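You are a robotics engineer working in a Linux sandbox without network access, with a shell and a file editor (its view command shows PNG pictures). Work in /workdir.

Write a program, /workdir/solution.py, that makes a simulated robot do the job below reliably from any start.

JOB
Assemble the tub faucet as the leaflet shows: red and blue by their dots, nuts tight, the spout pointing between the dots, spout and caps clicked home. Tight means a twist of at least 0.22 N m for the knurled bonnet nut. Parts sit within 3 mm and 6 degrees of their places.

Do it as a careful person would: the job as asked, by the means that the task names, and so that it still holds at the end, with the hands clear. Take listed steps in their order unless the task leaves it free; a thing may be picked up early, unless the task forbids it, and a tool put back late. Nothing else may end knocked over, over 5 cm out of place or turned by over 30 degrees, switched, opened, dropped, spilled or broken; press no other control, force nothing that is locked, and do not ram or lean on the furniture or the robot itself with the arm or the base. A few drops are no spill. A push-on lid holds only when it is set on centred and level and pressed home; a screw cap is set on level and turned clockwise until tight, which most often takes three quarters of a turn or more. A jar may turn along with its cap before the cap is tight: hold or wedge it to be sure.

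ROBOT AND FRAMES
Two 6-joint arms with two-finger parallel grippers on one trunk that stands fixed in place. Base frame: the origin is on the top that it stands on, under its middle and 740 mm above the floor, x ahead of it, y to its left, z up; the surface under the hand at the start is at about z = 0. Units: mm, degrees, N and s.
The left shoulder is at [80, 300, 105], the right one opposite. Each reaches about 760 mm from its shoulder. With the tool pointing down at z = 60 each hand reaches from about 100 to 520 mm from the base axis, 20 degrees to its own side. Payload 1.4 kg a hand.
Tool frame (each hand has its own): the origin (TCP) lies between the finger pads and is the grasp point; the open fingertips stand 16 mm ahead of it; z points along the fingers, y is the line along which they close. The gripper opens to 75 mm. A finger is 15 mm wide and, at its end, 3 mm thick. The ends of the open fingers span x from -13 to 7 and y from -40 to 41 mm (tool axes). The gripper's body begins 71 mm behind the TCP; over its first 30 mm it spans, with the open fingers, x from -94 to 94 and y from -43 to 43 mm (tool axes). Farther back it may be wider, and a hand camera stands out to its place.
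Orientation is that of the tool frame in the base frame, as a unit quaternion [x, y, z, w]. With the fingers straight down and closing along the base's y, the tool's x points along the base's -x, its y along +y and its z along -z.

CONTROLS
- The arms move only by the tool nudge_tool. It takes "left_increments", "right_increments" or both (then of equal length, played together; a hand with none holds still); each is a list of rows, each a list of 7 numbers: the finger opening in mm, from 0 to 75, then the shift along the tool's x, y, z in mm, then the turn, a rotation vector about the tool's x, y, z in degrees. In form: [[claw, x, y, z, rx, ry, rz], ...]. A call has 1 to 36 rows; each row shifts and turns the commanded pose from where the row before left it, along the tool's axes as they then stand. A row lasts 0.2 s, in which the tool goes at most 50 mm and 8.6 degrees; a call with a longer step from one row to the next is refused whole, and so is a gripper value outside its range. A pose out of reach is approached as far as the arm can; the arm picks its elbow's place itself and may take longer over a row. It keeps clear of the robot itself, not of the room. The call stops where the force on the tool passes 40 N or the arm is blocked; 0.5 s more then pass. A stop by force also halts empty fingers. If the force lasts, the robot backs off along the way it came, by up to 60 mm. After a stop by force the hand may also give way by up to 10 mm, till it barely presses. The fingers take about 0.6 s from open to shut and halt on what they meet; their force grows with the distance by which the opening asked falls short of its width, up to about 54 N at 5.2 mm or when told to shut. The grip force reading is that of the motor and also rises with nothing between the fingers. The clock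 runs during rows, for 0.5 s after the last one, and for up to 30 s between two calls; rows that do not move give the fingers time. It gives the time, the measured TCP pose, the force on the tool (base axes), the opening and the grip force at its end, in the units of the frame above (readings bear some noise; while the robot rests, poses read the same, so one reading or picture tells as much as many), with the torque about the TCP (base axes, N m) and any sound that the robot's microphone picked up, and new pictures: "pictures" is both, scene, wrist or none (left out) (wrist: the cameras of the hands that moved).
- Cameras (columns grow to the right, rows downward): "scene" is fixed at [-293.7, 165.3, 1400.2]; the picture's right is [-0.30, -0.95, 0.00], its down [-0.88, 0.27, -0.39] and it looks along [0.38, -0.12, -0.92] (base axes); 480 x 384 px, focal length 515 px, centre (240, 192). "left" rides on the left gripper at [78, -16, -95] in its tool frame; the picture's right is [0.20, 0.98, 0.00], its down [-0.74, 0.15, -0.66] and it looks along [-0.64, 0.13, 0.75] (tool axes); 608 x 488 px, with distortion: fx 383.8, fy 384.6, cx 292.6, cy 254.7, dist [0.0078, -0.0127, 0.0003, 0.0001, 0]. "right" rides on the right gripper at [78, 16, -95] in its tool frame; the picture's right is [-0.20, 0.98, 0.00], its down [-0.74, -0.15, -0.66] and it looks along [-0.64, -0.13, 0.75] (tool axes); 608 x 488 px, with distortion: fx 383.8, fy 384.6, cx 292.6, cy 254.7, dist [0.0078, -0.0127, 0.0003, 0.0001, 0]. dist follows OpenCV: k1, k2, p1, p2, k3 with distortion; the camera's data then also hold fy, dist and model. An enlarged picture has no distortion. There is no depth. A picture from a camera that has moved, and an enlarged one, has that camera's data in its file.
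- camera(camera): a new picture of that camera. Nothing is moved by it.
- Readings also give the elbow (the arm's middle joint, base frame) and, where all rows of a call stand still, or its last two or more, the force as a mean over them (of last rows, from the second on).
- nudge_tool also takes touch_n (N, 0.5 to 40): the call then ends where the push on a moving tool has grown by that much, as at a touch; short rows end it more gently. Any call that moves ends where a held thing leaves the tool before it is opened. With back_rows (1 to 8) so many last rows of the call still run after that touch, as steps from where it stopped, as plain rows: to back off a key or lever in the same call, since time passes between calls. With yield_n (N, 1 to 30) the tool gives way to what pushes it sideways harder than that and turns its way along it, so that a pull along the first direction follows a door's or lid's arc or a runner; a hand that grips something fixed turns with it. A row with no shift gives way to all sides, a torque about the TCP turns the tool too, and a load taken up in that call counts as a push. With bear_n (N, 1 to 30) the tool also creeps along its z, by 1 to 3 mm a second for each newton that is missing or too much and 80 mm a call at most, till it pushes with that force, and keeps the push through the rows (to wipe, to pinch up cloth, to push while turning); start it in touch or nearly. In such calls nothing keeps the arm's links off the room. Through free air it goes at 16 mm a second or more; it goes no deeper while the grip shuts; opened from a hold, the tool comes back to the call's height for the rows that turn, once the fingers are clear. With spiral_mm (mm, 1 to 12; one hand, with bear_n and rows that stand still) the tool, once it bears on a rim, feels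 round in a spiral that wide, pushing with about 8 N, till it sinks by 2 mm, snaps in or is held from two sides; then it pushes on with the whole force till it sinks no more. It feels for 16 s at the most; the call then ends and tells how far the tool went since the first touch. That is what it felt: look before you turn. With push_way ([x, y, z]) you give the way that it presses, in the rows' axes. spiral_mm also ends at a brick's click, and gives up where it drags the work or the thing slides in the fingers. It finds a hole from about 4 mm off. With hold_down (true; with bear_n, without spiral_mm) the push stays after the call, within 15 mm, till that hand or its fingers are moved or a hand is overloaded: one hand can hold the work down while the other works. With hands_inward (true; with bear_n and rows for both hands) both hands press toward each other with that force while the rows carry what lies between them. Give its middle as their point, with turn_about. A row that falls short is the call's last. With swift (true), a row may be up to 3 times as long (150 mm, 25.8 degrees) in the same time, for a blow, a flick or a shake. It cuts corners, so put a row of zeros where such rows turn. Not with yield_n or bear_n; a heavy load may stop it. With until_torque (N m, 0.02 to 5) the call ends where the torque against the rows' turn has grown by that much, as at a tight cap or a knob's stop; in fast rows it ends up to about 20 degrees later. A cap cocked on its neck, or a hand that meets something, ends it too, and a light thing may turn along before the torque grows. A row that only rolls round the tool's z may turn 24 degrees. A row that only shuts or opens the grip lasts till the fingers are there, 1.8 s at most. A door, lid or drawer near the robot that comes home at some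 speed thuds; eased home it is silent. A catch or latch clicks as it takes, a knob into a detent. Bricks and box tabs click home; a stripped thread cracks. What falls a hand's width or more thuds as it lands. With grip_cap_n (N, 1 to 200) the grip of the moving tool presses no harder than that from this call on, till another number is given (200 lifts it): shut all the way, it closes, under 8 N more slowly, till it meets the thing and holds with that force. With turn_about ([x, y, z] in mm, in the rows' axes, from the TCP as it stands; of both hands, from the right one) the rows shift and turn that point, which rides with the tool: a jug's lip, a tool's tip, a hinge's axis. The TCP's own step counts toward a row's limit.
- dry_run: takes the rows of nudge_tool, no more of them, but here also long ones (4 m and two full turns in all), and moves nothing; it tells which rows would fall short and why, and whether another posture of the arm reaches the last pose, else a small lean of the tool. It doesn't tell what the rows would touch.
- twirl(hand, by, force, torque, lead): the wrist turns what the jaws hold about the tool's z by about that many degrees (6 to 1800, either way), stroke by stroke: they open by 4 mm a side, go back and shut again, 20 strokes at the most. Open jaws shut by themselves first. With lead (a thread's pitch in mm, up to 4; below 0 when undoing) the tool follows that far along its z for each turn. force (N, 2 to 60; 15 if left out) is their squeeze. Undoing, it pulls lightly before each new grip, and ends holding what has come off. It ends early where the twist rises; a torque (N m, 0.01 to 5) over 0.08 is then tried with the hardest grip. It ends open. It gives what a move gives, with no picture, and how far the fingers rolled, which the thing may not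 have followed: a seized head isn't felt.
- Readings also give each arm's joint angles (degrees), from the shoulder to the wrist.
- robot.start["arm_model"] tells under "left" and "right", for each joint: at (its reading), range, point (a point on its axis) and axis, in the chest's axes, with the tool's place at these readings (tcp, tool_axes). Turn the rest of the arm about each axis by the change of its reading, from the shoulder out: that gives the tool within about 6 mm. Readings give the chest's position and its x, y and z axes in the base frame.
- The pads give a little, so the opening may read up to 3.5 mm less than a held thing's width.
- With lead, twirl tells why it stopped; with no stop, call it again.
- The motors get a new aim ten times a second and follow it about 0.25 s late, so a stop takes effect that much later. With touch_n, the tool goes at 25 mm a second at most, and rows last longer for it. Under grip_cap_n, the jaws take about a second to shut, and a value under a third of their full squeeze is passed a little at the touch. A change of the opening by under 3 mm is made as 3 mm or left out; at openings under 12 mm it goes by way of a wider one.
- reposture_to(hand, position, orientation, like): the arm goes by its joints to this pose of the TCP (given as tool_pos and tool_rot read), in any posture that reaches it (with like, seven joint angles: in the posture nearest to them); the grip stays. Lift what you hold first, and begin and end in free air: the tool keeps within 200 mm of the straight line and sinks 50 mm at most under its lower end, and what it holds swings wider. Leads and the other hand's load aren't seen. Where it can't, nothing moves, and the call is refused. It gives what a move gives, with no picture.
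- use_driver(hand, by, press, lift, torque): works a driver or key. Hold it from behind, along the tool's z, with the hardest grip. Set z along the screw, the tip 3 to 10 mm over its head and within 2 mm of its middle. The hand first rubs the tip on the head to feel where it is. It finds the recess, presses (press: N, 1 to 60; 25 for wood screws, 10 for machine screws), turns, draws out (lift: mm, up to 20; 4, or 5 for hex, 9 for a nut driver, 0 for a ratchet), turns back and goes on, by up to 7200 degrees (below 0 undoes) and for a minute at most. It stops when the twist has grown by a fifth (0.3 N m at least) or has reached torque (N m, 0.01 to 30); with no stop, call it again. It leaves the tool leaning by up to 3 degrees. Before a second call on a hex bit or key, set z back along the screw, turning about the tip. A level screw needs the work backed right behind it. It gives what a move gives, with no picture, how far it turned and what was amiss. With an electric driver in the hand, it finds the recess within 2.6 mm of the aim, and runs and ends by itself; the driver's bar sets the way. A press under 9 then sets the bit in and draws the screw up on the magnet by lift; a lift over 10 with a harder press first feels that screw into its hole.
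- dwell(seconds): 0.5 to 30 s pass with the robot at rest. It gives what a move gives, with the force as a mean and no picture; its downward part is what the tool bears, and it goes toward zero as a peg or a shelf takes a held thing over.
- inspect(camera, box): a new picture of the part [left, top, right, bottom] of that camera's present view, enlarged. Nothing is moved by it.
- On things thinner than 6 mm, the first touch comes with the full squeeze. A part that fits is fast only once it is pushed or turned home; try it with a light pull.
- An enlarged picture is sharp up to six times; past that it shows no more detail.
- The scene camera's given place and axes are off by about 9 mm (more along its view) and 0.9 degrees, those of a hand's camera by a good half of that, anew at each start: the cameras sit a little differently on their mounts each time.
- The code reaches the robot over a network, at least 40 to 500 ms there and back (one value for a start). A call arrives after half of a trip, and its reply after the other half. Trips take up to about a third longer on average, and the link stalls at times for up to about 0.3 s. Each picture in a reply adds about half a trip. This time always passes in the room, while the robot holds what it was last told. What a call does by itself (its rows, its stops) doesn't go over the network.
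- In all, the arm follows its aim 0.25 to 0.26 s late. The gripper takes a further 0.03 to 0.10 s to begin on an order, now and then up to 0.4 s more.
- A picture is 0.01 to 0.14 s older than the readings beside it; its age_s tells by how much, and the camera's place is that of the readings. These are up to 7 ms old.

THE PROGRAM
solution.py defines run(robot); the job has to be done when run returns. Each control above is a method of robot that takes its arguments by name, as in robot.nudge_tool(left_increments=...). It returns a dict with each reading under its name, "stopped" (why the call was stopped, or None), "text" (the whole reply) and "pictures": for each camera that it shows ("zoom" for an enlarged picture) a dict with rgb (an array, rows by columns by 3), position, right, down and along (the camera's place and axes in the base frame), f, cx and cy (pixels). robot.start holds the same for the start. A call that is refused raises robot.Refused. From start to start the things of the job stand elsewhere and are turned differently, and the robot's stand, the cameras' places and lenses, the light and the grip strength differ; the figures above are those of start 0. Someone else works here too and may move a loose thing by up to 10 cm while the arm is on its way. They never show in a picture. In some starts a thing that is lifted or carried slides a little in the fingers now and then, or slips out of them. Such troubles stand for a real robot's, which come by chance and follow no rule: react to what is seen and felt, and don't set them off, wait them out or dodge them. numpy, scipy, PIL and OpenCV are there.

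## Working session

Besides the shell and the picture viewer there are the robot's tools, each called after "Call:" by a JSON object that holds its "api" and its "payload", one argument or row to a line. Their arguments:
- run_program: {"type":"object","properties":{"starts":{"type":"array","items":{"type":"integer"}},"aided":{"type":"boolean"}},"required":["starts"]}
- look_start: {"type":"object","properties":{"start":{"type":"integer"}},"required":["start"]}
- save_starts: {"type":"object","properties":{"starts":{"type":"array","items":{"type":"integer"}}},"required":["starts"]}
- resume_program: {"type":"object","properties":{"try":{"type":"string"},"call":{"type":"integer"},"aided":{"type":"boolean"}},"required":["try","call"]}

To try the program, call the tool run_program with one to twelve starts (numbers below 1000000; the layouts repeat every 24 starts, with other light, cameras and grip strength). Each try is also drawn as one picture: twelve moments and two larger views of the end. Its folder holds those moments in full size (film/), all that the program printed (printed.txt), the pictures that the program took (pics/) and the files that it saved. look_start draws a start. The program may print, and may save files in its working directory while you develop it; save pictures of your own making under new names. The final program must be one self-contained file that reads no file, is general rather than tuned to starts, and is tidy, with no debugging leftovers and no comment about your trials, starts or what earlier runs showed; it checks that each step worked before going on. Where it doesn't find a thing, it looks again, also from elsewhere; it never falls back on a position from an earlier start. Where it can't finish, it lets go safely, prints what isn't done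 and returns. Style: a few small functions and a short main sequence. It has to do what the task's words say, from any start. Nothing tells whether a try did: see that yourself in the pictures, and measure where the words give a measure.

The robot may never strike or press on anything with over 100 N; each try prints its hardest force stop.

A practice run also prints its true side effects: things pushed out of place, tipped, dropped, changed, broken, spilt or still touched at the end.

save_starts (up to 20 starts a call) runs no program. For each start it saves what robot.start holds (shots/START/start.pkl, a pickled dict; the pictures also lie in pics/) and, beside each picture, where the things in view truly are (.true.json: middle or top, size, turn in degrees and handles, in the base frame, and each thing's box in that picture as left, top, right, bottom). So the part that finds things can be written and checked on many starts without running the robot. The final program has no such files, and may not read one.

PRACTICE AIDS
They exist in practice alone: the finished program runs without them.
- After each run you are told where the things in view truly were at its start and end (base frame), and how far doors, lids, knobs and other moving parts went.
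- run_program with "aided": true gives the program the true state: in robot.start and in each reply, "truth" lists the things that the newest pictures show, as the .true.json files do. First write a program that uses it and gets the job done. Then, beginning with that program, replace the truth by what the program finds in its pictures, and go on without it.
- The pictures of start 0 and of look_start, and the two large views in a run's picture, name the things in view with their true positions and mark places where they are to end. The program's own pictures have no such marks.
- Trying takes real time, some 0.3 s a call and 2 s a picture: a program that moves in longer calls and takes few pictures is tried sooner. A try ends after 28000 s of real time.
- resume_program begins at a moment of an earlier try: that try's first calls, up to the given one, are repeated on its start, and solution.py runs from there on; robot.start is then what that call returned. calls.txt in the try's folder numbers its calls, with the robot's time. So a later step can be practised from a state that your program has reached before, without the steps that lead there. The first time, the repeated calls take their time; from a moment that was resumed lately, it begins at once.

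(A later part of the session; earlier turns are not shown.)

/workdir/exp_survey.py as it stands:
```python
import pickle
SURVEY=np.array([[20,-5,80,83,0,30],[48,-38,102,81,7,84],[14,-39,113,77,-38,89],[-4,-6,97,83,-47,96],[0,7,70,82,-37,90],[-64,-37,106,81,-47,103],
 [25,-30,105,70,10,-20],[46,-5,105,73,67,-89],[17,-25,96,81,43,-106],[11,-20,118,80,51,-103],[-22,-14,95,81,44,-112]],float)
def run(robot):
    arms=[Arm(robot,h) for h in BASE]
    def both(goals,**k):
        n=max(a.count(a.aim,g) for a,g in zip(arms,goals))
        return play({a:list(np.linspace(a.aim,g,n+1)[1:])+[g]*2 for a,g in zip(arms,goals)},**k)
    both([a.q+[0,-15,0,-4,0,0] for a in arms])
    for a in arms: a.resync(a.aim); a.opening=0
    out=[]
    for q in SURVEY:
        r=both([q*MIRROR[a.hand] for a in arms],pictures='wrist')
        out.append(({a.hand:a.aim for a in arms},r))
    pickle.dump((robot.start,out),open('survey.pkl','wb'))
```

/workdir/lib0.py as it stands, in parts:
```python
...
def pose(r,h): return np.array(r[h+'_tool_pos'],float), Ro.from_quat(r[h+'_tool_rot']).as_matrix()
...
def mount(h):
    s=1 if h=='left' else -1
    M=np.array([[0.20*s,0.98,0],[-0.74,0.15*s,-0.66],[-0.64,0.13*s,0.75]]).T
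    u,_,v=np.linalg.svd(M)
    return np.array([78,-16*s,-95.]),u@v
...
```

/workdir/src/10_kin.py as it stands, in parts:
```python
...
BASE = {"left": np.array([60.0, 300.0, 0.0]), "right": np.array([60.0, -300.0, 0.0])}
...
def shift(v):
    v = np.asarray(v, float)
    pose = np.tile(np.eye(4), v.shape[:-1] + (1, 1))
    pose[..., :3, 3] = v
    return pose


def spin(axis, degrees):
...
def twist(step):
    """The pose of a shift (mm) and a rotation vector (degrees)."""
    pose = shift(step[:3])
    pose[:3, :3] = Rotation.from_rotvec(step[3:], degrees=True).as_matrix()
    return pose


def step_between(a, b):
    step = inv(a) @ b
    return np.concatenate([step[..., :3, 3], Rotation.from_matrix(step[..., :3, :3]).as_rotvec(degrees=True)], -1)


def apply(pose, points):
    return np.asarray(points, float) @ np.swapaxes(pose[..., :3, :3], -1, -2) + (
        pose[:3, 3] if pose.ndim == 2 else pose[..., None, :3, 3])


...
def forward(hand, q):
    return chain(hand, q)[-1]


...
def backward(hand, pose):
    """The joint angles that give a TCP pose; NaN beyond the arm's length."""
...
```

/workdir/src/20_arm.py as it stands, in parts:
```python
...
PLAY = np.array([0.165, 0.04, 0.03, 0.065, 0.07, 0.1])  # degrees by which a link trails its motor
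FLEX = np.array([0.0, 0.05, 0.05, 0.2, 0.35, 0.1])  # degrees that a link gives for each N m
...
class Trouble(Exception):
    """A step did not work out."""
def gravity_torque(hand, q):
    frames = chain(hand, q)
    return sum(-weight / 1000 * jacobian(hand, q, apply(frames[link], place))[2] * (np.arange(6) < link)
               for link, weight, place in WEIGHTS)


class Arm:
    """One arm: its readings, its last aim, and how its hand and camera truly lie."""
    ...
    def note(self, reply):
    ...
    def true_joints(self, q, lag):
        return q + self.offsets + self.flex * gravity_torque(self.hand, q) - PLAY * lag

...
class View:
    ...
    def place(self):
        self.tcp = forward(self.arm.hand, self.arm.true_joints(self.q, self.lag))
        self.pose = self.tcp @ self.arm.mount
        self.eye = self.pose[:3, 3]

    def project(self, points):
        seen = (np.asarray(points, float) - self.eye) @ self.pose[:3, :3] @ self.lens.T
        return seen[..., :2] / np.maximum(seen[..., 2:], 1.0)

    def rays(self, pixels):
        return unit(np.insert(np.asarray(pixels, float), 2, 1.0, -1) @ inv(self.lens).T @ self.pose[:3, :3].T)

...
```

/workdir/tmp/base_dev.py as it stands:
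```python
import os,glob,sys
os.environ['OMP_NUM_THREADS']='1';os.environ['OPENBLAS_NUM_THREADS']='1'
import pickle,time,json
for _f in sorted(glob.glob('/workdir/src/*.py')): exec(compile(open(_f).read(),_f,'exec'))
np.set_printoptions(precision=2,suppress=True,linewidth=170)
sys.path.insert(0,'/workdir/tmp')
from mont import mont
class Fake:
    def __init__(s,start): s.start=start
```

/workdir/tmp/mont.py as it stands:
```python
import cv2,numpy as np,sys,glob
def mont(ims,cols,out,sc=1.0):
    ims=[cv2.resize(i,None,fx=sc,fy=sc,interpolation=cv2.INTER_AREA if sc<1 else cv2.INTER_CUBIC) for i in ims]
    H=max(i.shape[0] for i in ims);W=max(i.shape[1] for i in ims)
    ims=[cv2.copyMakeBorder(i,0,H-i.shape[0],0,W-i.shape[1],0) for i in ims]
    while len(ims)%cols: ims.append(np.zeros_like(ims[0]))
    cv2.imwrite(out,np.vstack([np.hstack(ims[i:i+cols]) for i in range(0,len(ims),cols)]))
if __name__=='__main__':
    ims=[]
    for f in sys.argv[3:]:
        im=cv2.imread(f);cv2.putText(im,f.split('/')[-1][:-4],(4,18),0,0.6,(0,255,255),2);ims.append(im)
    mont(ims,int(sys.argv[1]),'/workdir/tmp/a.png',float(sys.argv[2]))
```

Call:
{"api": "run_program", "payload": {
  "starts": [0,1,3,5,8,13,17,20,22,23,6,11],
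  "aided": true
}}

```text
start 0: the program ran to its end; ended at 36 s after 14 calls; force stops 0; side effects: none; picture: runs/008_start0/film.png
truly, at the start (base frame, mm): faucet deck plate middle [257.0, 2.0, 43.0], turned 2.0 degrees; valve cartridge middle [159.0, 250.0, 41.0], turned -99.0 degrees; valve cover middle [493.0, -266.0, 21.0], turned -47.0 degrees; crystal knob middle [188.0, 118.0, 18.0], turned -105.0 degrees; valve cartridge middle [109.0, 396.0, 41.0], turned -115.0 degrees; valve cover middle [182.0, -271.0, 21.0], turned -51.0 degrees; crystal knob middle [148.0, -399.0, 18.0], turned 170.0 degrees; spout flange middle [319.0, -392.0, 6.0], turned 33.0 degrees; knurled bonnet nut middle [254.0, -97.0, 11.0], turned -15.0 degrees; index cap middle [302.0, -273.0, 7.0], turned -76.0 degrees; knurled bonnet nut middle [414.0, -236.0, 11.0], turned -105.0 degrees; index cap middle [342.0, -148.0, 7.0], turned -90.0 degrees; arched spout middle [410.0, 451.0, 80.0], turned -96.0 degrees; diverter button middle [241.0, 425.0, 9.0], turned -63.0 degrees; spout holder middle [410.0, 451.0, 44.0], turned -96.0 degrees; leaflet middle [619.0, 69.0, 133.0], turned -98.0 degrees
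truly, at the end (base frame, mm): faucet deck plate middle [257.0, 2.0, 43.0], turned 2.0 degrees; valve cartridge middle [159.0, 250.0, 41.0], turned -99.0 degrees; valve cover middle [493.0, -266.0, 21.0], turned -47.0 degrees; crystal knob middle [188.0, 118.0, 18.0], turned -105.0 degrees; valve cartridge middle [109.0, 396.0, 41.0], turned -115.0 degrees; valve cover middle [182.0, -271.0, 21.0], turned -51.0 degrees; crystal knob middle [148.0, -399.0, 18.0], turned 170.0 degrees; spout flange middle [319.0, -392.0, 6.0], turned 33.0 degrees; knurled bonnet nut middle [254.0, -97.0, 11.0], turned -15.0 degrees; index cap middle [302.0, -273.0, 7.0], turned -76.0 degrees; knurled bonnet nut middle [414.0, -236.0, 11.0], turned -105.0 degrees; index cap middle [342.0, -148.0, 7.0], turned -90.0 degrees; arched spout middle [410.0, 451.0, 80.0], turned -96.0 degrees; diverter button middle [241.0, 425.0, 9.0], turned -63.0 degrees; spout holder middle [410.0, 451.0, 44.0], turned -96.0 degrees

start 1: the program ran to its end; ended at 32 s after 14 calls; force stops 0; side effects: none; picture: runs/008_start1/film.png
truly, at the start (base frame, mm): faucet deck plate middle [318.0, 7.0, 43.0], turned 96.0 degrees; valve cartridge middle [198.0, 317.0, 41.0], turned 42.0 degrees; valve cover middle [377.0, -305.0, 21.0], turned -115.0 degrees; crystal knob middle [112.0, 76.0, 18.0], turned 156.0 degrees; valve cartridge middle [206.0, 115.0, 41.0], turned 163.0 degrees; valve cover middle [524.0, -319.0, 21.0], turned -161.0 degrees; spout flange middle [487.0, -216.0, 6.0], turned -18.0 degrees; knurled bonnet nut middle [193.0, -122.0, 11.0], turned -114.0 degrees; index cap middle [190.0, -253.0, 7.0], turned -106.0 degrees; knurled bonnet nut middle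 [326.0, -396.0, 11.0], turned -103.0 degrees; index cap middle [186.0, -188.0, 7.0], turned -12.0 degrees; arched spout middle [377.0, 407.0, 80.0], turned -71.0 degrees; diverter button middle [350.0, 239.0, 9.0], turned -103.0 degrees; spout holder middle [377.0, 407.0, 44.0], turned -71.0 degrees; leaflet middle [555.0, 54.0, 133.0], turned -94.0 degrees
truly, at the end (base frame, mm): faucet deck plate middle [318.0, 7.0, 43.0], turned 96.0 degrees; valve cartridge middle [198.0, 317.0, 41.0], turned 42.0 degrees; valve cover middle [377.0, -305.0, 21.0], turned -115.0 degrees; crystal knob middle [112.0, 76.0, 18.0], turned 156.0 degrees; valve cartridge middle [206.0, 115.0, 41.0], turned 163.0 degrees; valve cover middle [524.0, -319.0, 21.0], turned -161.0 degrees; crystal knob middle [163.0, -472.0, 18.0], turned 116.0 degrees; spout flange middle [487.0, -216.0, 6.0], turned -18.0 degrees; knurled bonnet nut middle [193.0, -122.0, 11.0], turned -114.0 degrees; index cap middle [190.0, -253.0, 7.0], turned -106.0 degrees; knurled bonnet nut middle [326.0, -396.0, 11.0], turned -103.0 degrees; index cap middle [186.0, -188.0, 7.0], turned -12.0 degrees; arched spout middle [377.0, 407.0, 80.0], turned -71.0 degrees; diverter button middle [350.0, 239.0, 9.0], turned -103.0 degrees; spout holder middle [377.0, 407.0, 44.0], turned -71.0 degrees

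start 3: the program ran to its end; ended at 35 s after 14 calls; force stops 0; side effects: none; picture: runs/008_start3/film.png
truly, at the start (base frame, mm): faucet deck plate middle [330.0, 0.0, 43.0], turned -90.0 degrees; valve cover middle [484.0, -262.0, 21.0], turned 39.0 degrees; crystal knob middle [187.0, -170.0, 18.0], turned 117.0 degrees; valve cartridge middle [546.0, 341.0, 41.0], turned 9.0 degrees; valve cover middle [377.0, -239.0, 21.0], turned -168.0 degrees; crystal knob middle [226.0, 37.0, 18.0], turned 52.0 degrees; spout flange middle [459.0, 18.0, 6.0], turned -121.0 degrees; index cap middle [381.0, -426.0, 7.0], turned -72.0 degrees; knurled bonnet nut middle [249.0, -338.0, 11.0], turned -70.0 degrees; index cap middle [343.0, -334.0, 7.0], turned 123.0 degrees; arched spout middle [372.0, 330.0, 80.0], turned -90.0 degrees; diverter button middle [58.0, 95.0, 9.0], turned 144.0 degrees; spout holder middle [373.0, 330.0, 44.0], turned -90.0 degrees; leaflet middle [627.0, 71.0, 133.0], turned -85.0 degrees
truly, at the end (base frame, mm): faucet deck plate middle [330.0, 0.0, 43.0], turned -90.0 degrees; valve cartridge middle [187.0, 414.0, 41.0], turned 148.0 degrees; crystal knob middle [187.0, -170.0, 18.0], turned 117.0 degrees; valve cartridge middle [546.0, 341.0, 41.0], turned 9.0 degrees; valve cover middle [377.0, -239.0, 21.0], turned -168.0 degrees; crystal knob middle [226.0, 37.0, 18.0], turned 52.0 degrees; spout flange middle [459.0, 18.0, 6.0], turned -121.0 degrees; knurled bonnet nut middle [157.0, -241.0, 11.0], turned 70.0 degrees; index cap middle [381.0, -426.0, 7.0], turned -72.0 degrees; knurled bonnet nut middle [249.0, -338.0, 11.0], turned -70.0 degrees; index cap middle [343.0, -334.0, 7.0], turned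 123.0 degrees; arched spout middle [372.0, 330.0, 80.0], turned -90.0 degrees; diverter button middle [58.0, 95.0, 9.0], turned 144.0 degrees; spout holder middle [373.0, 330.0, 44.0], turned -90.0 degrees

start 5: the program ran to its end; ended at 35 s after 14 calls; force stops 0; side effects: none; picture: runs/008_start5/film.png
truly, at the start (base frame, mm): faucet deck plate middle [321.0, 195.0, 43.0], turned -94.0 degrees; valve cartridge middle [509.0, 204.0, 11.0], turned 153.0 degrees; valve cover middle [139.0, -153.0, 21.0], turned 9.0 degrees; crystal knob middle [191.0, 126.0, 18.0], turned 10.0 degrees; valve cartridge middle [491.0, 685.0, 41.0], turned -69.0 degrees; valve cover middle [436.0, -58.0, 21.0], turned 40.0 degrees; crystal knob middle [141.0, -231.0, 18.0], turned -7.0 degrees; spout flange middle [471.0, 262.0, 6.0], turned 156.0 degrees; knurled bonnet nut middle [201.0, -25.0, 11.0], turned -88.0 degrees; index cap middle [316.0, -238.0, 7.0], turned -51.0 degrees; knurled bonnet nut middle [286.0, -79.0, 11.0], turned 163.0 degrees; index cap middle [223.0, -124.0, 7.0], turned -86.0 degrees; arched spout middle [365.0, 517.0, 80.0], turned -90.0 degrees; diverter button middle [150.0, 257.0, 9.0], turned 23.0 degrees; leaflet middle [635.0, 298.0, 133.0], turned -90.0 degrees; spout holder middle [365.0, 517.0, 44.0], turned -90.0 degrees
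truly, at the end (base frame, mm): faucet deck plate middle [321.0, 195.0, 43.0], turned -94.0 degrees; valve cartridge middle [509.0, 204.0, 11.0], turned 153.0 degrees; valve cover middle [139.0, -153.0, 21.0], turned 9.0 degrees; crystal knob middle [191.0, 126.0, 18.0], turned 10.0 degrees; valve cartridge middle [491.0, 685.0, 41.0], turned -69.0 degrees; valve cover middle [436.0, -58.0, 21.0], turned 40.0 degrees; crystal knob middle [141.0, -231.0, 18.0], turned -7.0 degrees; spout flange middle [471.0, 262.0, 6.0], turned 156.0 degrees; knurled bonnet nut middle [201.0, -25.0, 11.0], turned -88.0 degrees; index cap middle [316.0, -238.0, 7.0], turned -51.0 degrees; knurled bonnet nut middle [286.0, -79.0, 11.0], turned 163.0 degrees; index cap middle [223.0, -124.0, 7.0], turned -86.0 degrees; arched spout middle [365.0, 517.0, 80.0], turned -90.0 degrees; diverter button middle [150.0, 257.0, 9.0], turned 23.0 degrees; spout holder middle [365.0, 517.0, 44.0], turned -90.0 degrees

start 8: the program ran to its end; ended at 35 s after 14 calls; force stops 0; side effects: none; picture: runs/008_start8/film.png
truly, at the start (base frame, mm): faucet deck plate middle [291.0, 324.0, 43.0], turned 38.0 degrees; valve cartridge middle [776.0, 401.0, 41.0], turned -63.0 degrees; valve cover middle [573.0, 220.0, 21.0], turned 163.0 degrees; crystal knob middle [276.0, -193.0, 18.0], turned 84.0 degrees; valve cartridge middle [545.0, 146.0, 41.0], turned 79.0 degrees; valve cover middle [390.0, 126.0, 21.0], turned 3.0 degrees; crystal knob middle [117.0, 133.0, 18.0], turned 151.0 degrees; spout flange middle [364.0, -46.0, 6.0], turned -172.0 degrees; knurled bonnet nut middle [199.0, 35.0, 11.0], turned -151.0 degrees; index cap middle [194.0, -78.0,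 7.0], turned -150.0 degrees; knurled bonnet nut middle [181.0, -137.0, 11.0], turned -138.0 degrees; index cap middle [246.0, -98.0, 7.0], turned 98.0 degrees; arched spout middle [645.0, 482.0, 80.0], turned -140.0 degrees; diverter button middle [613.0, 300.0, 9.0], turned -30.0 degrees; spout holder middle [645.0, 482.0, 44.0], turned -140.0 degrees; leaflet middle [693.0, -12.0, 133.0], turned -135.0 degrees
truly, at the end (base frame, mm): faucet deck plate middle [291.0, 324.0, 43.0], turned 38.0 degrees; valve cartridge middle [776.0, 401.0, 41.0], turned -63.0 degrees; valve cover middle [573.0, 220.0, 21.0], turned 163.0 degrees; crystal knob middle [276.0, -193.0, 18.0], turned 84.0 degrees; valve cartridge middle [545.0, 146.0, 41.0], turned 79.0 degrees; valve cover middle [390.0, 126.0, 21.0], turned 3.0 degrees; crystal knob middle [117.0, 133.0, 18.0], turned 151.0 degrees; spout flange middle [364.0, -46.0, 6.0], turned -172.0 degrees; knurled bonnet nut middle [199.0, 35.0, 11.0], turned -151.0 degrees; index cap middle [194.0, -78.0, 7.0], turned -150.0 degrees; knurled bonnet nut middle [181.0, -137.0, 11.0], turned -138.0 degrees; index cap middle [246.0, -98.0, 7.0], turned 98.0 degrees; arched spout middle [645.0, 482.0, 80.0], turned -140.0 degrees; diverter button middle [613.0, 300.0, 9.0], turned -30.0 degrees

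start 13: the program ran to its end; ended at 34 s after 14 calls; force stops 0; side effects: none; picture: runs/008_start13/film.png
truly, at the start (base frame, mm): faucet deck plate middle [290.0, 274.0, 43.0], turned -44.0 degrees; valve cover middle [524.0, -49.0, 21.0], turned -174.0 degrees; crystal knob middle [322.0, -99.0, 18.0], turned 9.0 degrees; valve cover middle [94.0, -99.0, 21.0], turned 165.0 degrees; crystal knob middle [215.0, -14.0, 18.0], turned -75.0 degrees; spout flange middle [427.0, 6.0, 6.0], turned -12.0 degrees; knurled bonnet nut middle [283.0, 63.0, 11.0], turned 60.0 degrees; index cap middle [152.0, -12.0, 7.0], turned -84.0 degrees; knurled bonnet nut middle [412.0, -78.0, 11.0], turned -111.0 degrees; index cap middle [217.0, 67.0, 7.0], turned -108.0 degrees; arched spout middle [372.0, 630.0, 80.0], turned -90.0 degrees; leaflet middle [632.0, 416.0, 133.0], turned -96.0 degrees; spout holder middle [373.0, 630.0, 44.0], turned -90.0 degrees
truly, at the end (base frame, mm): faucet deck plate middle [290.0, 274.0, 43.0], turned -44.0 degrees; valve cartridge middle [216.0, 482.0, 41.0], turned -29.0 degrees; valve cover middle [524.0, -49.0, 21.0], turned -174.0 degrees; crystal knob middle [322.0, -99.0, 18.0], turned 9.0 degrees; valve cartridge middle [491.0, 697.0, 41.0], turned 88.0 degrees; valve cover middle [94.0, -99.0, 21.0], turned 165.0 degrees; crystal knob middle [215.0, -14.0, 18.0], turned -75.0 degrees; spout flange middle [427.0, 6.0, 6.0], turned -12.0 degrees; knurled bonnet nut middle [283.0, 63.0, 11.0], turned 60.0 degrees; index cap middle [152.0, -12.0, 7.0], turned -84.0 degrees; knurled bonnet nut middle [412.0, -78.0, 11.0], turned -111.0 degrees; index cap middle [217.0, 67.0, 7.0], turned -108.0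 degrees; arched spout middle [372.0, 630.0, 80.0], turned -90.0 degrees; diverter button middle [339.0, 495.0, 9.0], turned -175.0 degrees; spout holder middle [373.0, 630.0, 44.0], turned -90.0 degrees

start 17: the program ran to its end; ended at 35 s after 14 calls; force stops 0; side effects: none; picture: runs/008_start17/film.png
truly, at the start (base frame, mm): faucet deck plate middle [250.0, -68.0, 43.0], turned 172.0 degrees; valve cartridge middle [208.0, 399.0, 41.0], turned -29.0 degrees; valve cover middle [477.0, -220.0, 21.0], turned -168.0 degrees; crystal knob middle [302.0, 69.0, 18.0], turned -127.0 degrees; valve cartridge middle [153.0, 152.0, 41.0], turned 84.0 degrees; valve cover middle [439.0, -329.0, 21.0], turned -174.0 degrees; crystal knob middle [258.0, -354.0, 18.0], turned 140.0 degrees; spout flange middle [413.0, -474.0, 6.0], turned -115.0 degrees; knurled bonnet nut middle [279.0, -223.0, 11.0], turned -117.0 degrees; index cap middle [175.0, -366.0, 7.0], turned 34.0 degrees; knurled bonnet nut middle [334.0, -444.0, 11.0], turned -108.0 degrees; index cap middle [348.0, -279.0, 7.0], turned -37.0 degrees; arched spout middle [360.0, 247.0, 80.0], turned -91.0 degrees; diverter button middle [142.0, 66.0, 9.0], turned -67.0 degrees; spout holder middle [360.0, 251.0, 44.0], turned -96.0 degrees; leaflet middle [645.0, 69.0, 133.0], turned -92.0 degrees
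truly, at the end (base frame, mm): valve cartridge middle [208.0, 399.0, 41.0], turned -29.0 degrees; valve cover middle [477.0, -220.0, 21.0], turned -168.0 degrees; crystal knob middle [302.0, 69.0, 18.0], turned -127.0 degrees; valve cartridge middle [153.0, 152.0, 41.0], turned 84.0 degrees; crystal knob middle [258.0, -354.0, 18.0], turned 140.0 degrees; spout flange middle [413.0, -474.0, 6.0], turned -115.0 degrees; knurled bonnet nut middle [279.0, -223.0, 11.0], turned -117.0 degrees; index cap middle [175.0, -366.0, 7.0], turned 34.0 degrees; knurled bonnet nut middle [334.0, -444.0, 11.0], turned -108.0 degrees; index cap middle [348.0, -279.0, 7.0], turned -37.0 degrees; arched spout middle [360.0, 247.0, 80.0], turned -91.0 degrees; spout holder middle [360.0, 251.0, 44.0], turned -96.0 degrees

start 20: the program ran to its end; ended at 45 s after 14 calls; force stops 0; side effects: none; picture: runs/008_start20/film.png
truly, at the start (base frame, mm): faucet deck plate middle [336.0, -165.0, 43.0], turned -96.0 degrees; valve cartridge middle [372.0, 258.0, 41.0], turned -165.0 degrees; valve cover middle [476.0, -359.0, 21.0], turned 126.0 degrees; crystal knob middle [317.0, -577.0, 18.0], turned -86.0 degrees; valve cartridge middle [103.0, -141.0, 41.0], turned 10.0 degrees; valve cover middle [606.0, -512.0, 21.0], turned 14.0 degrees; crystal knob middle [350.0, -697.0, 18.0], turned 48.0 degrees; spout flange middle [345.0, -425.0, 6.0], turned 156.0 degrees; knurled bonnet nut middle [180.0, -334.0, 11.0], turned -107.0 degrees; index cap middle [143.0, -607.0, 7.0], turned -111.0 degrees; knurled bonnet nut middle [389.0, -568.0, 11.0], turned 176.0 degrees; arched spout middle [372.0, 130.0, 80.0], turned -90.0 degrees; diverter button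 middle [224.0, -196.0, 9.0], turned -19.0 degrees; spout holder middle [373.0, 130.0, 44.0], turned -90.0 degrees
truly, at the end (base frame, mm): faucet deck plate middle [336.0, -165.0, 43.0], turned -96.0 degrees; valve cartridge middle [372.0, 258.0, 41.0], turned -165.0 degrees; valve cover middle [476.0, -359.0, 21.0], turned 126.0 degrees; crystal knob middle [317.0, -577.0, 18.0], turned -86.0 degrees; valve cartridge middle [103.0, -141.0, 41.0], turned 10.0 degrees; valve cover middle [606.0, -512.0, 21.0], turned 14.0 degrees; crystal knob middle [350.0, -697.0, 18.0], turned 48.0 degrees; spout flange middle [345.0, -425.0, 6.0], turned 156.0 degrees; knurled bonnet nut middle [180.0, -334.0, 11.0], turned -107.0 degrees; index cap middle [143.0, -607.0, 7.0], turned -111.0 degrees; knurled bonnet nut middle [389.0, -568.0, 11.0], turned 176.0 degrees; arched spout middle [372.0, 130.0, 80.0], turned -90.0 degrees; diverter button middle [224.0, -196.0, 9.0], turned -19.0 degrees

start 22: the program ran to its end; ended at 33 s after 14 calls; force stops 0; side effects: none; picture: runs/008_start22/film.png
truly, at the start (base frame, mm): faucet deck plate middle [295.0, 95.0, 43.0], turned 177.0 degrees; valve cartridge middle [316.0, 263.0, 41.0], turned -94.0 degrees; valve cover middle [402.0, -163.0, 21.0], turned -140.0 degrees; crystal knob middle [217.0, -100.0, 18.0], turned -92.0 degrees; valve cartridge middle [172.0, 413.0, 11.0], turned -74.0 degrees; valve cover middle [76.0, -143.0, 21.0], turned 40.0 degrees; crystal knob middle [514.0, -147.0, 18.0], turned 24.0 degrees; spout flange middle [525.0, -356.0, 6.0], turned -27.0 degrees; knurled bonnet nut middle [370.0, -82.0, 11.0], turned 36.0 degrees; index cap middle [320.0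, -282.0, 7.0], turned -53.0 degrees; knurled bonnet nut middle [236.0, -211.0, 11.0], turned -118.0 degrees; index cap middle [444.0, -93.0, 7.0], turned -100.0 degrees; arched spout middle [307.0, 418.0, 80.0], turned -79.0 degrees; diverter button middle [192.0, 279.0, 9.0], turned 25.0 degrees; spout holder middle [307.0, 418.0, 44.0], turned -79.0 degrees; leaflet middle [620.0, 112.0, 133.0], turned -89.0 degrees
truly, at the end (base frame, mm): faucet deck plate middle [295.0, 95.0, 43.0], turned 177.0 degrees; valve cartridge middle [316.0, 263.0, 41.0], turned -94.0 degrees; valve cover middle [402.0, -163.0, 21.0], turned -140.0 degrees; crystal knob middle [217.0, -100.0, 18.0], turned -92.0 degrees; valve cartridge middle [172.0, 413.0, 11.0], turned -74.0 degrees; valve cover middle [76.0, -143.0, 21.0], turned 40.0 degrees; crystal knob middle [514.0, -147.0, 18.0], turned 24.0 degrees; spout flange middle [525.0, -356.0, 6.0], turned -27.0 degrees; knurled bonnet nut middle [370.0, -82.0, 11.0], turned 36.0 degrees; index cap middle [320.0, -282.0, 7.0], turned -53.0 degrees; knurled bonnet nut middle [236.0, -211.0, 11.0], turned -118.0 degrees; index cap middle [444.0, -93.0, 7.0], turned -100.0 degrees; arched spout middle [307.0, 418.0, 80.0], turned -79.0 degrees; diverter button middle [192.0, 279.0, 9.0], turned 25.0 degrees; spout holder middle [307.0, 418.0, 44.0], turned -79.0 degrees

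start 23: the program ran to its end; ended at 32 s after 14 calls; force stops 0; side effects: none; picture: runs/008_start23/film.png
truly, at the start (base frame, mm): faucet deck plate middle [445.0, 191.0, 43.0], turned -135.0 degrees; valve cartridge middle [535.0, 495.0, 41.0], turned -28.0 degrees; valve cover middle [557.0, 135.0, 21.0], turned -62.0 degrees; crystal knob middle [440.0, -10.0, 18.0], turned -147.0 degrees; valve cartridge middle [519.0, 416.0, 41.0], turned -81.0 degrees; valve cover middle [429.0, -117.0, 21.0], turned 174.0 degrees; crystal knob middle [126.0, 135.0, 18.0], turned -46.0 degrees; spout flange middle [332.0, 344.0, 6.0], turned -43.0 degrees; knurled bonnet nut middle [292.0, 4.0, 11.0], turned -125.0 degrees; index cap middle [102.0, 22.0, 7.0], turned -151.0 degrees; knurled bonnet nut middle [197.0, 6.0, 11.0], turned -162.0 degrees; index cap middle [320.0, -122.0, 7.0], turned 95.0 degrees; arched spout middle [738.0, 377.0, 80.0], turned -132.0 degrees; diverter button middle [307.0, 435.0, 9.0], turned 29.0 degrees; leaflet middle [710.0, 21.0, 133.0], turned -133.0 degrees
truly, at the end (base frame, mm): faucet deck plate middle [445.0, 191.0, 43.0], turned -135.0 degrees; valve cartridge middle [535.0, 495.0, 41.0], turned -28.0 degrees; valve cover middle [557.0, 135.0, 21.0], turned -62.0 degrees; crystal knob middle [440.0, -10.0, 18.0], turned -147.0 degrees; valve cartridge middle [519.0, 416.0, 41.0], turned -81.0 degrees; valve cover middle [429.0, -117.0, 21.0], turned 174.0 degrees; crystal knob middle [126.0, 135.0, 18.0], turned -46.0 degrees; spout flange middle [332.0, 344.0, 6.0], turned -43.0 degrees; knurled bonnet nut middle [292.0, 4.0, 11.0], turned -125.0 degrees; knurled bonnet nut middle [197.0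, 6.0, 11.0], turned -162.0 degrees; index cap middle [320.0, -122.0, 7.0], turned 95.0 degrees; arched spout middle [738.0, 377.0, 80.0], turned -132.0 degrees; diverter button middle [307.0, 435.0, 9.0], turned 29.0 degrees

start 6: the program ran to its end; ended at 38 s after 14 calls; force stops 0; side effects: none; picture: runs/008_start6/film.png
truly, at the start (base frame, mm): faucet deck plate middle [412.0, 269.0, 43.0], turned 90.0 degrees; valve cartridge middle [245.0, 428.0, 41.0], turned 161.0 degrees; valve cover middle [531.0, 32.0, 21.0], turned 59.0 degrees; crystal knob middle [464.0, -219.0, 18.0], turned -31.0 degrees; valve cartridge middle [463.0, 594.0, 41.0], turned 86.0 degrees; valve cover middle [431.0, -29.0, 21.0], turned 137.0 degrees; crystal knob middle [88.0, 92.0, 18.0], turned 125.0 degrees; spout flange middle [228.0, -207.0, 6.0], turned -75.0 degrees; knurled bonnet nut middle [262.0, 148.0, 11.0], turned -106.0 degrees; index cap middle [210.0, -60.0, 7.0], turned -121.0 degrees; knurled bonnet nut middle [305.0, -42.0, 11.0], turned -111.0 degrees; index cap middle [357.0, 47.0, 7.0], turned -95.0 degrees; arched spout middle [311.0, 590.0, 80.0], turned -64.0 degrees; leaflet middle [613.0, 332.0, 133.0], turned -82.0 degrees; spout holder middle [311.0, 591.0, 44.0], turned -64.0 degrees
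truly, at the end (base frame, mm): faucet deck plate middle [412.0, 269.0, 43.0], turned 90.0 degrees; valve cover middle [531.0, 32.0, 21.0], turned 59.0 degrees; crystal knob middle [464.0, -219.0, 18.0], turned -31.0 degrees; valve cartridge middle [463.0, 594.0, 41.0], turned 86.0 degrees; valve cover middle [431.0, -29.0, 21.0], turned 137.0 degrees; crystal knob middle [88.0, 92.0, 18.0], turned 125.0 degrees; spout flange middle [228.0, -207.0, 6.0], turned -75.0 degrees; knurled bonnet nut middle [262.0, 148.0, 11.0], turned -106.0 degrees; index cap middle [210.0, -60.0, 7.0], turned -121.0 degrees; knurled bonnet nut middle [305.0, -42.0, 11.0], turned -111.0 degrees; index cap middle [357.0, 47.0, 7.0], turned -95.0 degrees; arched spout middle [311.0, 590.0, 80.0], turned -64.0 degrees; diverter button middle [173.0, 308.0, 9.0], turned 119.0 degrees; spout holder middle [311.0, 591.0, 44.0], turned -64.0 degrees

start 11: the program ran to its end; ended at 34 s after 14 calls; force stops 0; side effects: none; picture: runs/008_start11/film.png
truly, at the start (base frame, mm): faucet deck plate middle [283.0, 33.0, 43.0], turned 144.0 degrees; valve cartridge middle [499.0, 180.0, 41.0], turned -99.0 degrees; valve cover middle [189.0, -443.0, 21.0], turned -98.0 degrees; crystal knob middle [424.0, -497.0, 18.0], turned 73.0 degrees; valve cartridge middle [538.0, 473.0, 41.0], turned 33.0 degrees; valve cover middle [365.0, -234.0, 21.0], turned -170.0 degrees; crystal knob middle [139.0, -220.0, 18.0], turned 21.0 degrees; spout flange middle [253.0, -351.0, 6.0], turned -96.0 degrees; knurled bonnet nut middle [274.0, -224.0, 11.0], turned 93.0 degrees; index cap middle [269.0, -451.0, 7.0], turned -61.0 degrees; knurled bonnet nut middle [430.0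, -389.0, 11.0], turned 10.0 degrees; index cap middle [315.0, -296.0, 7.0], turned -154.0 degrees; arched spout middle [374.0, 328.0, 80.0], turned -83.0 degrees; spout holder middle [374.0, 328.0, 44.0], turned -83.0 degrees; leaflet middle [639.0, 29.0, 133.0], turned -88.0 degrees
truly, at the end (base frame, mm): faucet deck plate middle [283.0, 33.0, 43.0], turned 144.0 degrees; valve cartridge middle [499.0, 180.0, 41.0], turned -99.0 degrees; valve cover middle [189.0, -443.0, 21.0], turned -98.0 degrees; crystal knob middle [424.0, -497.0, 18.0], turned 73.0 degrees; valve cartridge middle [538.0, 473.0, 41.0], turned 33.0 degrees; valve cover middle [365.0, -234.0, 21.0], turned -170.0 degrees; crystal knob middle [139.0, -220.0, 18.0], turned 21.0 degrees; spout flange middle [253.0, -351.0, 6.0], turned -96.0 degrees; knurled bonnet nut middle [274.0, -224.0, 11.0], turned 93.0 degrees; index cap middle [269.0, -451.0, 7.0], turned -61.0 degrees; knurled bonnet nut middle [430.0, -389.0, 11.0], turned 10.0 degrees; index cap middle [315.0, -296.0, 7.0], turned -154.0 degrees; arched spout middle [374.0, 328.0, 80.0], turned -83.0 degrees; spout holder middle [374.0, 328.0, 44.0], turned -83.0 degrees
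```

```bash
cd /workdir
cat > src/30_survey.py <<'E'
# ---------------------------------------------------------------- survey and self-calibration

DECK = 42.0  # height of the deck plate's top
SURVEY = np.array([[20, -5, 80, 83, 0, 30], [48, -38, 102, 81, 7, 84], [14, -39, 113, 77, -38, 89],
                   [-4, -6, 97, 83, -47, 96], [0, 7, 70, 82, -37, 90], [-64, -37, 106, 81, -47, 103],
                   [25, -30, 105, 70, 10, -20], [46, -5, 105, 73, 67, -89], [17, -25, 96, 81, 43, -106],
                   [11, -20, 118, 80, 51, -103], [-22, -14, 95, 81, 44, -112]], float)


def hand_mask(view, margin=14):
    """True where the picture shows the room and not the gripper itself."""
    mask = np.ones(view.rgb.shape[:2], np.uint8)
    corners = np.array([[-9, 0, 16], [6, 0, 16], [-9, 4, 16], [6, 4, 16], [-40, 0, -71], [8, 0, -71], [-40, 34, -71], [8, 34, -71]])
    shapes = [(corners + [0, view.width / 2, 0]) * [1, side, 1] for side in (-1, 1)]
    for shape in shapes + [list(itertools.product((-94, 0), (-50, 50), (-71, -90)))]:
        outline = cv2.convexHull(view.project(apply(view.tcp, shape)).round().astype(np.int32))
        cv2.fillConvexPoly(mask, outline, 0)
    return cv2.erode(mask, np.ones((2 * margin + 1,) * 2, np.uint8)) > 0


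def keypoints(view):
    sift = cv2.SIFT_create(900, contrastThreshold=0.012, enable_precise_upscale=True)
    points, marks = sift.detectAndCompute(cv2.cvtColor(view.rgb, cv2.COLOR_RGB2GRAY), hand_mask(view, 25).astype(np.uint8))
    if len(points) < 2:
        return np.zeros((2, 3)), np.zeros((2, 128), np.float32)
    return view.rays([p.pt for p in points]) @ view.pose[:3, :3], np.sqrt(marks / marks.sum(1, keepdims=True))


def match_views(views):
    """Spots seen in two pictures: both pictures' numbers, both rays in their cameras' axes, and a weight."""
    found, pairs = [keypoints(view) for view in views], []
    for (i, (rays_i, marks_i)), (j, (rays_j, marks_j)) in itertools.combinations(enumerate(found), 2):
        apart = np.sqrt(np.maximum(2 - 2 * marks_i @ marks_j.T, 0))
        best, two = apart.argmin(1), np.partition(apart, 1, axis=1)
        keep = np.flatnonzero((two[:, 0] < 0.72 * two[:, 1]) & (apart.argmin(0)[best] == np.arange(len(best))))
        if len(keep) >= 6:
            keep = keep[np.argsort(two[keep, 0])[:60]]
            pairs += [(i, j, rays_i[k], rays_j[best[k]], min(1.0, np.sqrt(20 / len(keep)))) for k in keep]
    return [np.array(column) for column in zip(*pairs)]


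def crossings(poses, matches):
    """Where the matched rays come closest, by what angle (degrees) they miss, and how unsure the height is."""
    first, second, rays_a, rays_b, _ = matches
    a, b = np.einsum("nij,nj->ni", poses[first, :3, :3], rays_a), np.einsum("nij,nj->ni", poses[second, :3, :3], rays_b)
    eye, line = poses[first, :3, 3], poses[second, :3, 3] - poses[first, :3, 3]
    across = np.cross(a, b)
    sine = np.maximum(norm(across, axis=1), 1e-3)
    far_a, far_b = [(np.cross(line, ray) * across).sum(1) / sine ** 2 for ray in (b, a)]
    points = eye + (a * far_a[:, None] + line + b * far_b[:, None]) / 2
    far = np.hypot(far_a, far_b)
    miss = np.degrees((line * across).sum(1) / sine / far)
    return points, np.where(np.minimum(far_a, far_b) > 80, miss, 20.0), np.radians(far / sine)


def calibrate(arms, views):
    """Finds each arm's joint offsets and camera mount from spots seen in several pictures; returns those spots."""
    matches = match_views(views)
    spread = np.tile([0.7, 0.6, 0.6, 3, 2, 3, 10, 6, 10, 0.5, 0.5, 0.5, 0.03, 0.03, 0.1, 0.15], 2)
    own = [[k for k, view in enumerate(views) if view.arm is arm] for arm in arms]
    read = np.array([view.q - PLAY * view.lag for view in views])
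    load = np.array([gravity_torque(view.arm.hand, view.q) for view in views])

    def cameras(guess):
        poses = np.zeros((len(views), 4, 4))
        for arm, mine, values in zip(arms, own, np.split(guess * spread, 2)):
            arm.offsets, arm.flex = values[:6], FLEX + np.r_[0, values[12:], 0]
            arm.mount = shift(values[6:9]) @ arm.given_mount @ twist(np.r_[0, 0, 0, values[9:12]])
            poses[mine] = forward(arm.hand, read[mine] + arm.offsets + arm.flex * load[mine]) @ arm.mount
        return poses

    def misfit(guess, scale, levels):
        points, miss, unsure = crossings(cameras(guess), matches)
        both = np.r_[miss, np.nan_to_num((points[:, 2] - levels) / unsure)] / scale
        return np.r_[np.tile(matches[4], 2) * both / np.sqrt(1 + both ** 2 / 4) * 0.5, guess]

    guess, levels = np.zeros(len(spread)), np.full(len(matches[0]), np.nan)
    for scale in (2.0, 0.7, 0.25, 0.1, 0.08):
        guess = least_squares(misfit, guess, args=(scale, levels), method="lm", max_nfev=7 * len(guess)).x
        points, miss, unsure = crossings(cameras(guess), matches)
        good = abs(miss) < 2 * scale
        for level in (0.0, DECK) if scale < 0.3 else ():
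            levels[good & (abs(points[:, 2] - level) < 4) & (unsure < 25)] = level
    for view in views:
        view.place()
    if good.sum() < 200:
        raise Trouble("the cameras could not be calibrated")
    return points[good & (unsure < 40)]
E
cat >> tmp/base_dev.py <<'E'
def load_survey(run):
    start,out=pickle.load(open(f'/workdir/runs/{run}/survey.pkl','rb'))
    rb=Fake(start);arms=[Arm(rb,h) for h in BASE];views=[];truth={}
    for t in start.get('truth',[]): truth[(t['name'],tuple(t['centre']))]=t
    for aims,r in out:
        for t in r.get('truth',[]): truth[(t['name'],tuple(t['centre']))]=t
        for a in arms:
            a.aim=aims[a.hand];a.note(r);views.append(a.view(r['pictures'][a.hand]))
    return arms,views,list(truth.values())
def load_dense(run,arms):
    _,V=pickle.load(open(f'/workdir/runs/{run}/views.pkl','rb'));views=[]
    for h,aim,r in V:
        a=[x for x in arms if x.hand==h][0];a.aim=aim;a.note(r);views.append(a.view(r['pictures'][h]))
    return views
E
cat > tmp/t.py <<'E'
exec(open('/workdir/tmp/base_dev.py').read())
def W(a):
    s=1 if a.hand=='right' else -1
    T=np.array([shift(BASE[a.hand]+[r*np.cos(b),s*r*np.sin(b),80])@spin(2,s*np.degrees(b)+y)@spin(1,165) for r in(200,400) for b in(0,1) for y in(-50,0,50)])
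    Q=backward(a.hand,T);F=np.array([forward(a.hand,a.true_joints(q,0)) for q in Q]);return F,F@a.mount
for s in(0,3,22):
    arms,views,truth=load_survey(f'008_start{s}')
    t=time.time();pts=calibrate(arms,views);print(s,'time',time.time()-t,len(pts))
    A=[W(a) for a in arms]
    for a in arms: print(a.offsets,a.flex,a.mount[:3,3]-a.given_mount[:3,3])
    pts=calibrate(arms,views+load_dense(f'007_start{s}',arms))
    for a in arms: print(a.offsets,a.flex,a.mount[:3,3]-a.given_mount[:3,3])
    print('z hist',np.histogram(pts[:,2],np.arange(38,46.1,.5))[0],np.histogram(pts[:,2],np.arange(-4,4.1,.5))[0])
    for a,(F,C) in zip(arms,A):
        F2,C2=W(a);d=F2[:,:3,3]-F[:,:3,3];e=C2[:,:3,3]-C[:,:3,3]
        print('   tcp diff',d.mean(0),d.std(0),'cam',e.mean(0),e.std(0),'rot',abs(step_between(C,C2)[:,3:]).max(0),abs(step_between(F,F2)[:,3:]).max(0))
ims=[]
for v in views[:6]:
    im=v.rgb[...,::-1].copy();im[~hand_mask(v)]//=2;ims.append(im)
mont(ims,3,'/workdir/tmp/a.png',0.7)
E
python3 tmp/t.py
```

```text
0 time 11.965982675552368 2782
[ 1.69  0.1   0.54  1.39  0.66 -0.39] [0.   0.04 0.09 0.19 0.34 0.1 ] [-13.87  -2.98   8.58]
[ 1.09 -0.29  0.49 -2.11 -1.61 -1.65] [0.   0.05 0.05 0.22 0.78 0.1 ] [-9.37 -1.16 14.4 ]
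[ 1.79 -0.25  0.96  1.6   0.73 -0.26] [0.   0.07 0.   0.35 0.62 0.1 ] [-13.49  -2.48  10.01]
[ 1.23 -0.38  0.69 -2.15 -1.67 -1.56] [0.   0.07 0.02 0.29 0.77 0.1 ] [-10.99  -0.61  13.36]
z hist [ 215  240  343  475  602  789  950 1204 1323 1199 1003  796  639  469  387  281] [ 1  2  1  5  3  2  4  6 13  5  5  6 18  5 11  5]
   tcp diff [-0.37  0.52  0.83] [0.31 0.26 0.26] cam [-0.21  0.91 -0.58] [0.61 0.29 0.18] rot [0.16 0.1  0.09] [0.11 0.18 0.06]
   tcp diff [-0.55  0.63 -0.58] [0.38 0.35 0.47] cam [0.11 1.29 0.98] [0.99 0.62 0.38] rot [0.36 0.09 0.14] [0.19 0.16 0.06]
3 time 12.045628786087036 3071
[2.03 0.43 0.04 1.63 1.13 2.65] [0.   0.05 0.1  0.23 0.26 0.1 ] [11.24  1.53 -5.94]
[ 1.52  0.26 -0.01 -2.27 -1.   -3.87] [ 0.    0.03 -0.    0.19  0.9   0.1 ] [-7.88 -1.33  1.02]
[ 2.01  0.46 -0.32  1.89  1.17  2.76] [0.   0.03 0.13 0.17 0.54 0.1 ] [11.1   2.13 -5.62]
[ 1.49  0.07 -0.09 -2.35 -1.04 -3.8 ] [0.   0.06 0.04 0.24 0.79 0.1 ] [-8.24 -1.   -0.37]
z hist [ 165  176  218  353  580  904 1586 2140 2121 1587  990  704  458  278  188  134] [ 2  3  3  3 10  5  6  6 13 10 16 11 13 10 14 22]
   tcp diff [-0.2  -0.05  1.25] [0.08 0.13 0.46] cam [0.16 0.43 0.98] [0.51 0.4  0.38] rot [0.18 0.16 0.13] [0.11 0.09 0.15]
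   tcp diff [-0.55 -0.3  -1.04] [0.17 0.31 0.44] cam [-0.6  -0.04  0.56] [0.29 0.39 0.32] rot [0.27 0.24 0.16] [0.2  0.23 0.14]
22 time 8.752294540405273 2458
[-0.1   0.09 -0.11  3.47 -1.11  1.69] [0.   0.05 0.05 0.45 0.36 0.1 ] [ 1.38 -3.09  4.47]
[ 0.23  0.11 -0.53  3.81  0.87  1.88] [0.   0.07 0.04 0.37 0.42 0.1 ] [4.55 6.45 2.35]
[-0.28 -0.28  0.76  3.22 -1.11  1.89] [ 0.    0.05 -0.01  0.58  0.93  0.1 ] [ 0.4  -2.03  6.75]
[ 0.4  -0.48  1.21  3.11  0.94  2.24] [ 0.    0.06 -0.    0.31  0.6   0.1 ] [3.84 6.72 2.35]
z hist [ 155  174  232  304  332  455  716 1030 1086  974  986  953  758  668  457  291] [ 8  7  7  7  7  7  7 10  7  7 11 11  6 17 15 24]
   tcp diff [-1.33 -0.03 -0.6 ] [0.23 0.78 0.56] cam [-0.11  0.55 -2.62] [0.9  1.18 0.58] rot [0.24 0.32 0.32] [0.14 0.06 0.38]
   tcp diff [-3.11 -0.93 -3.32] [0.55 1.73 1.35] cam [-2.76 -0.25 -3.04] [0.61 1.58 1.3 ] rot [0.27 0.22 0.18] [0.1  0.17 0.23]
```

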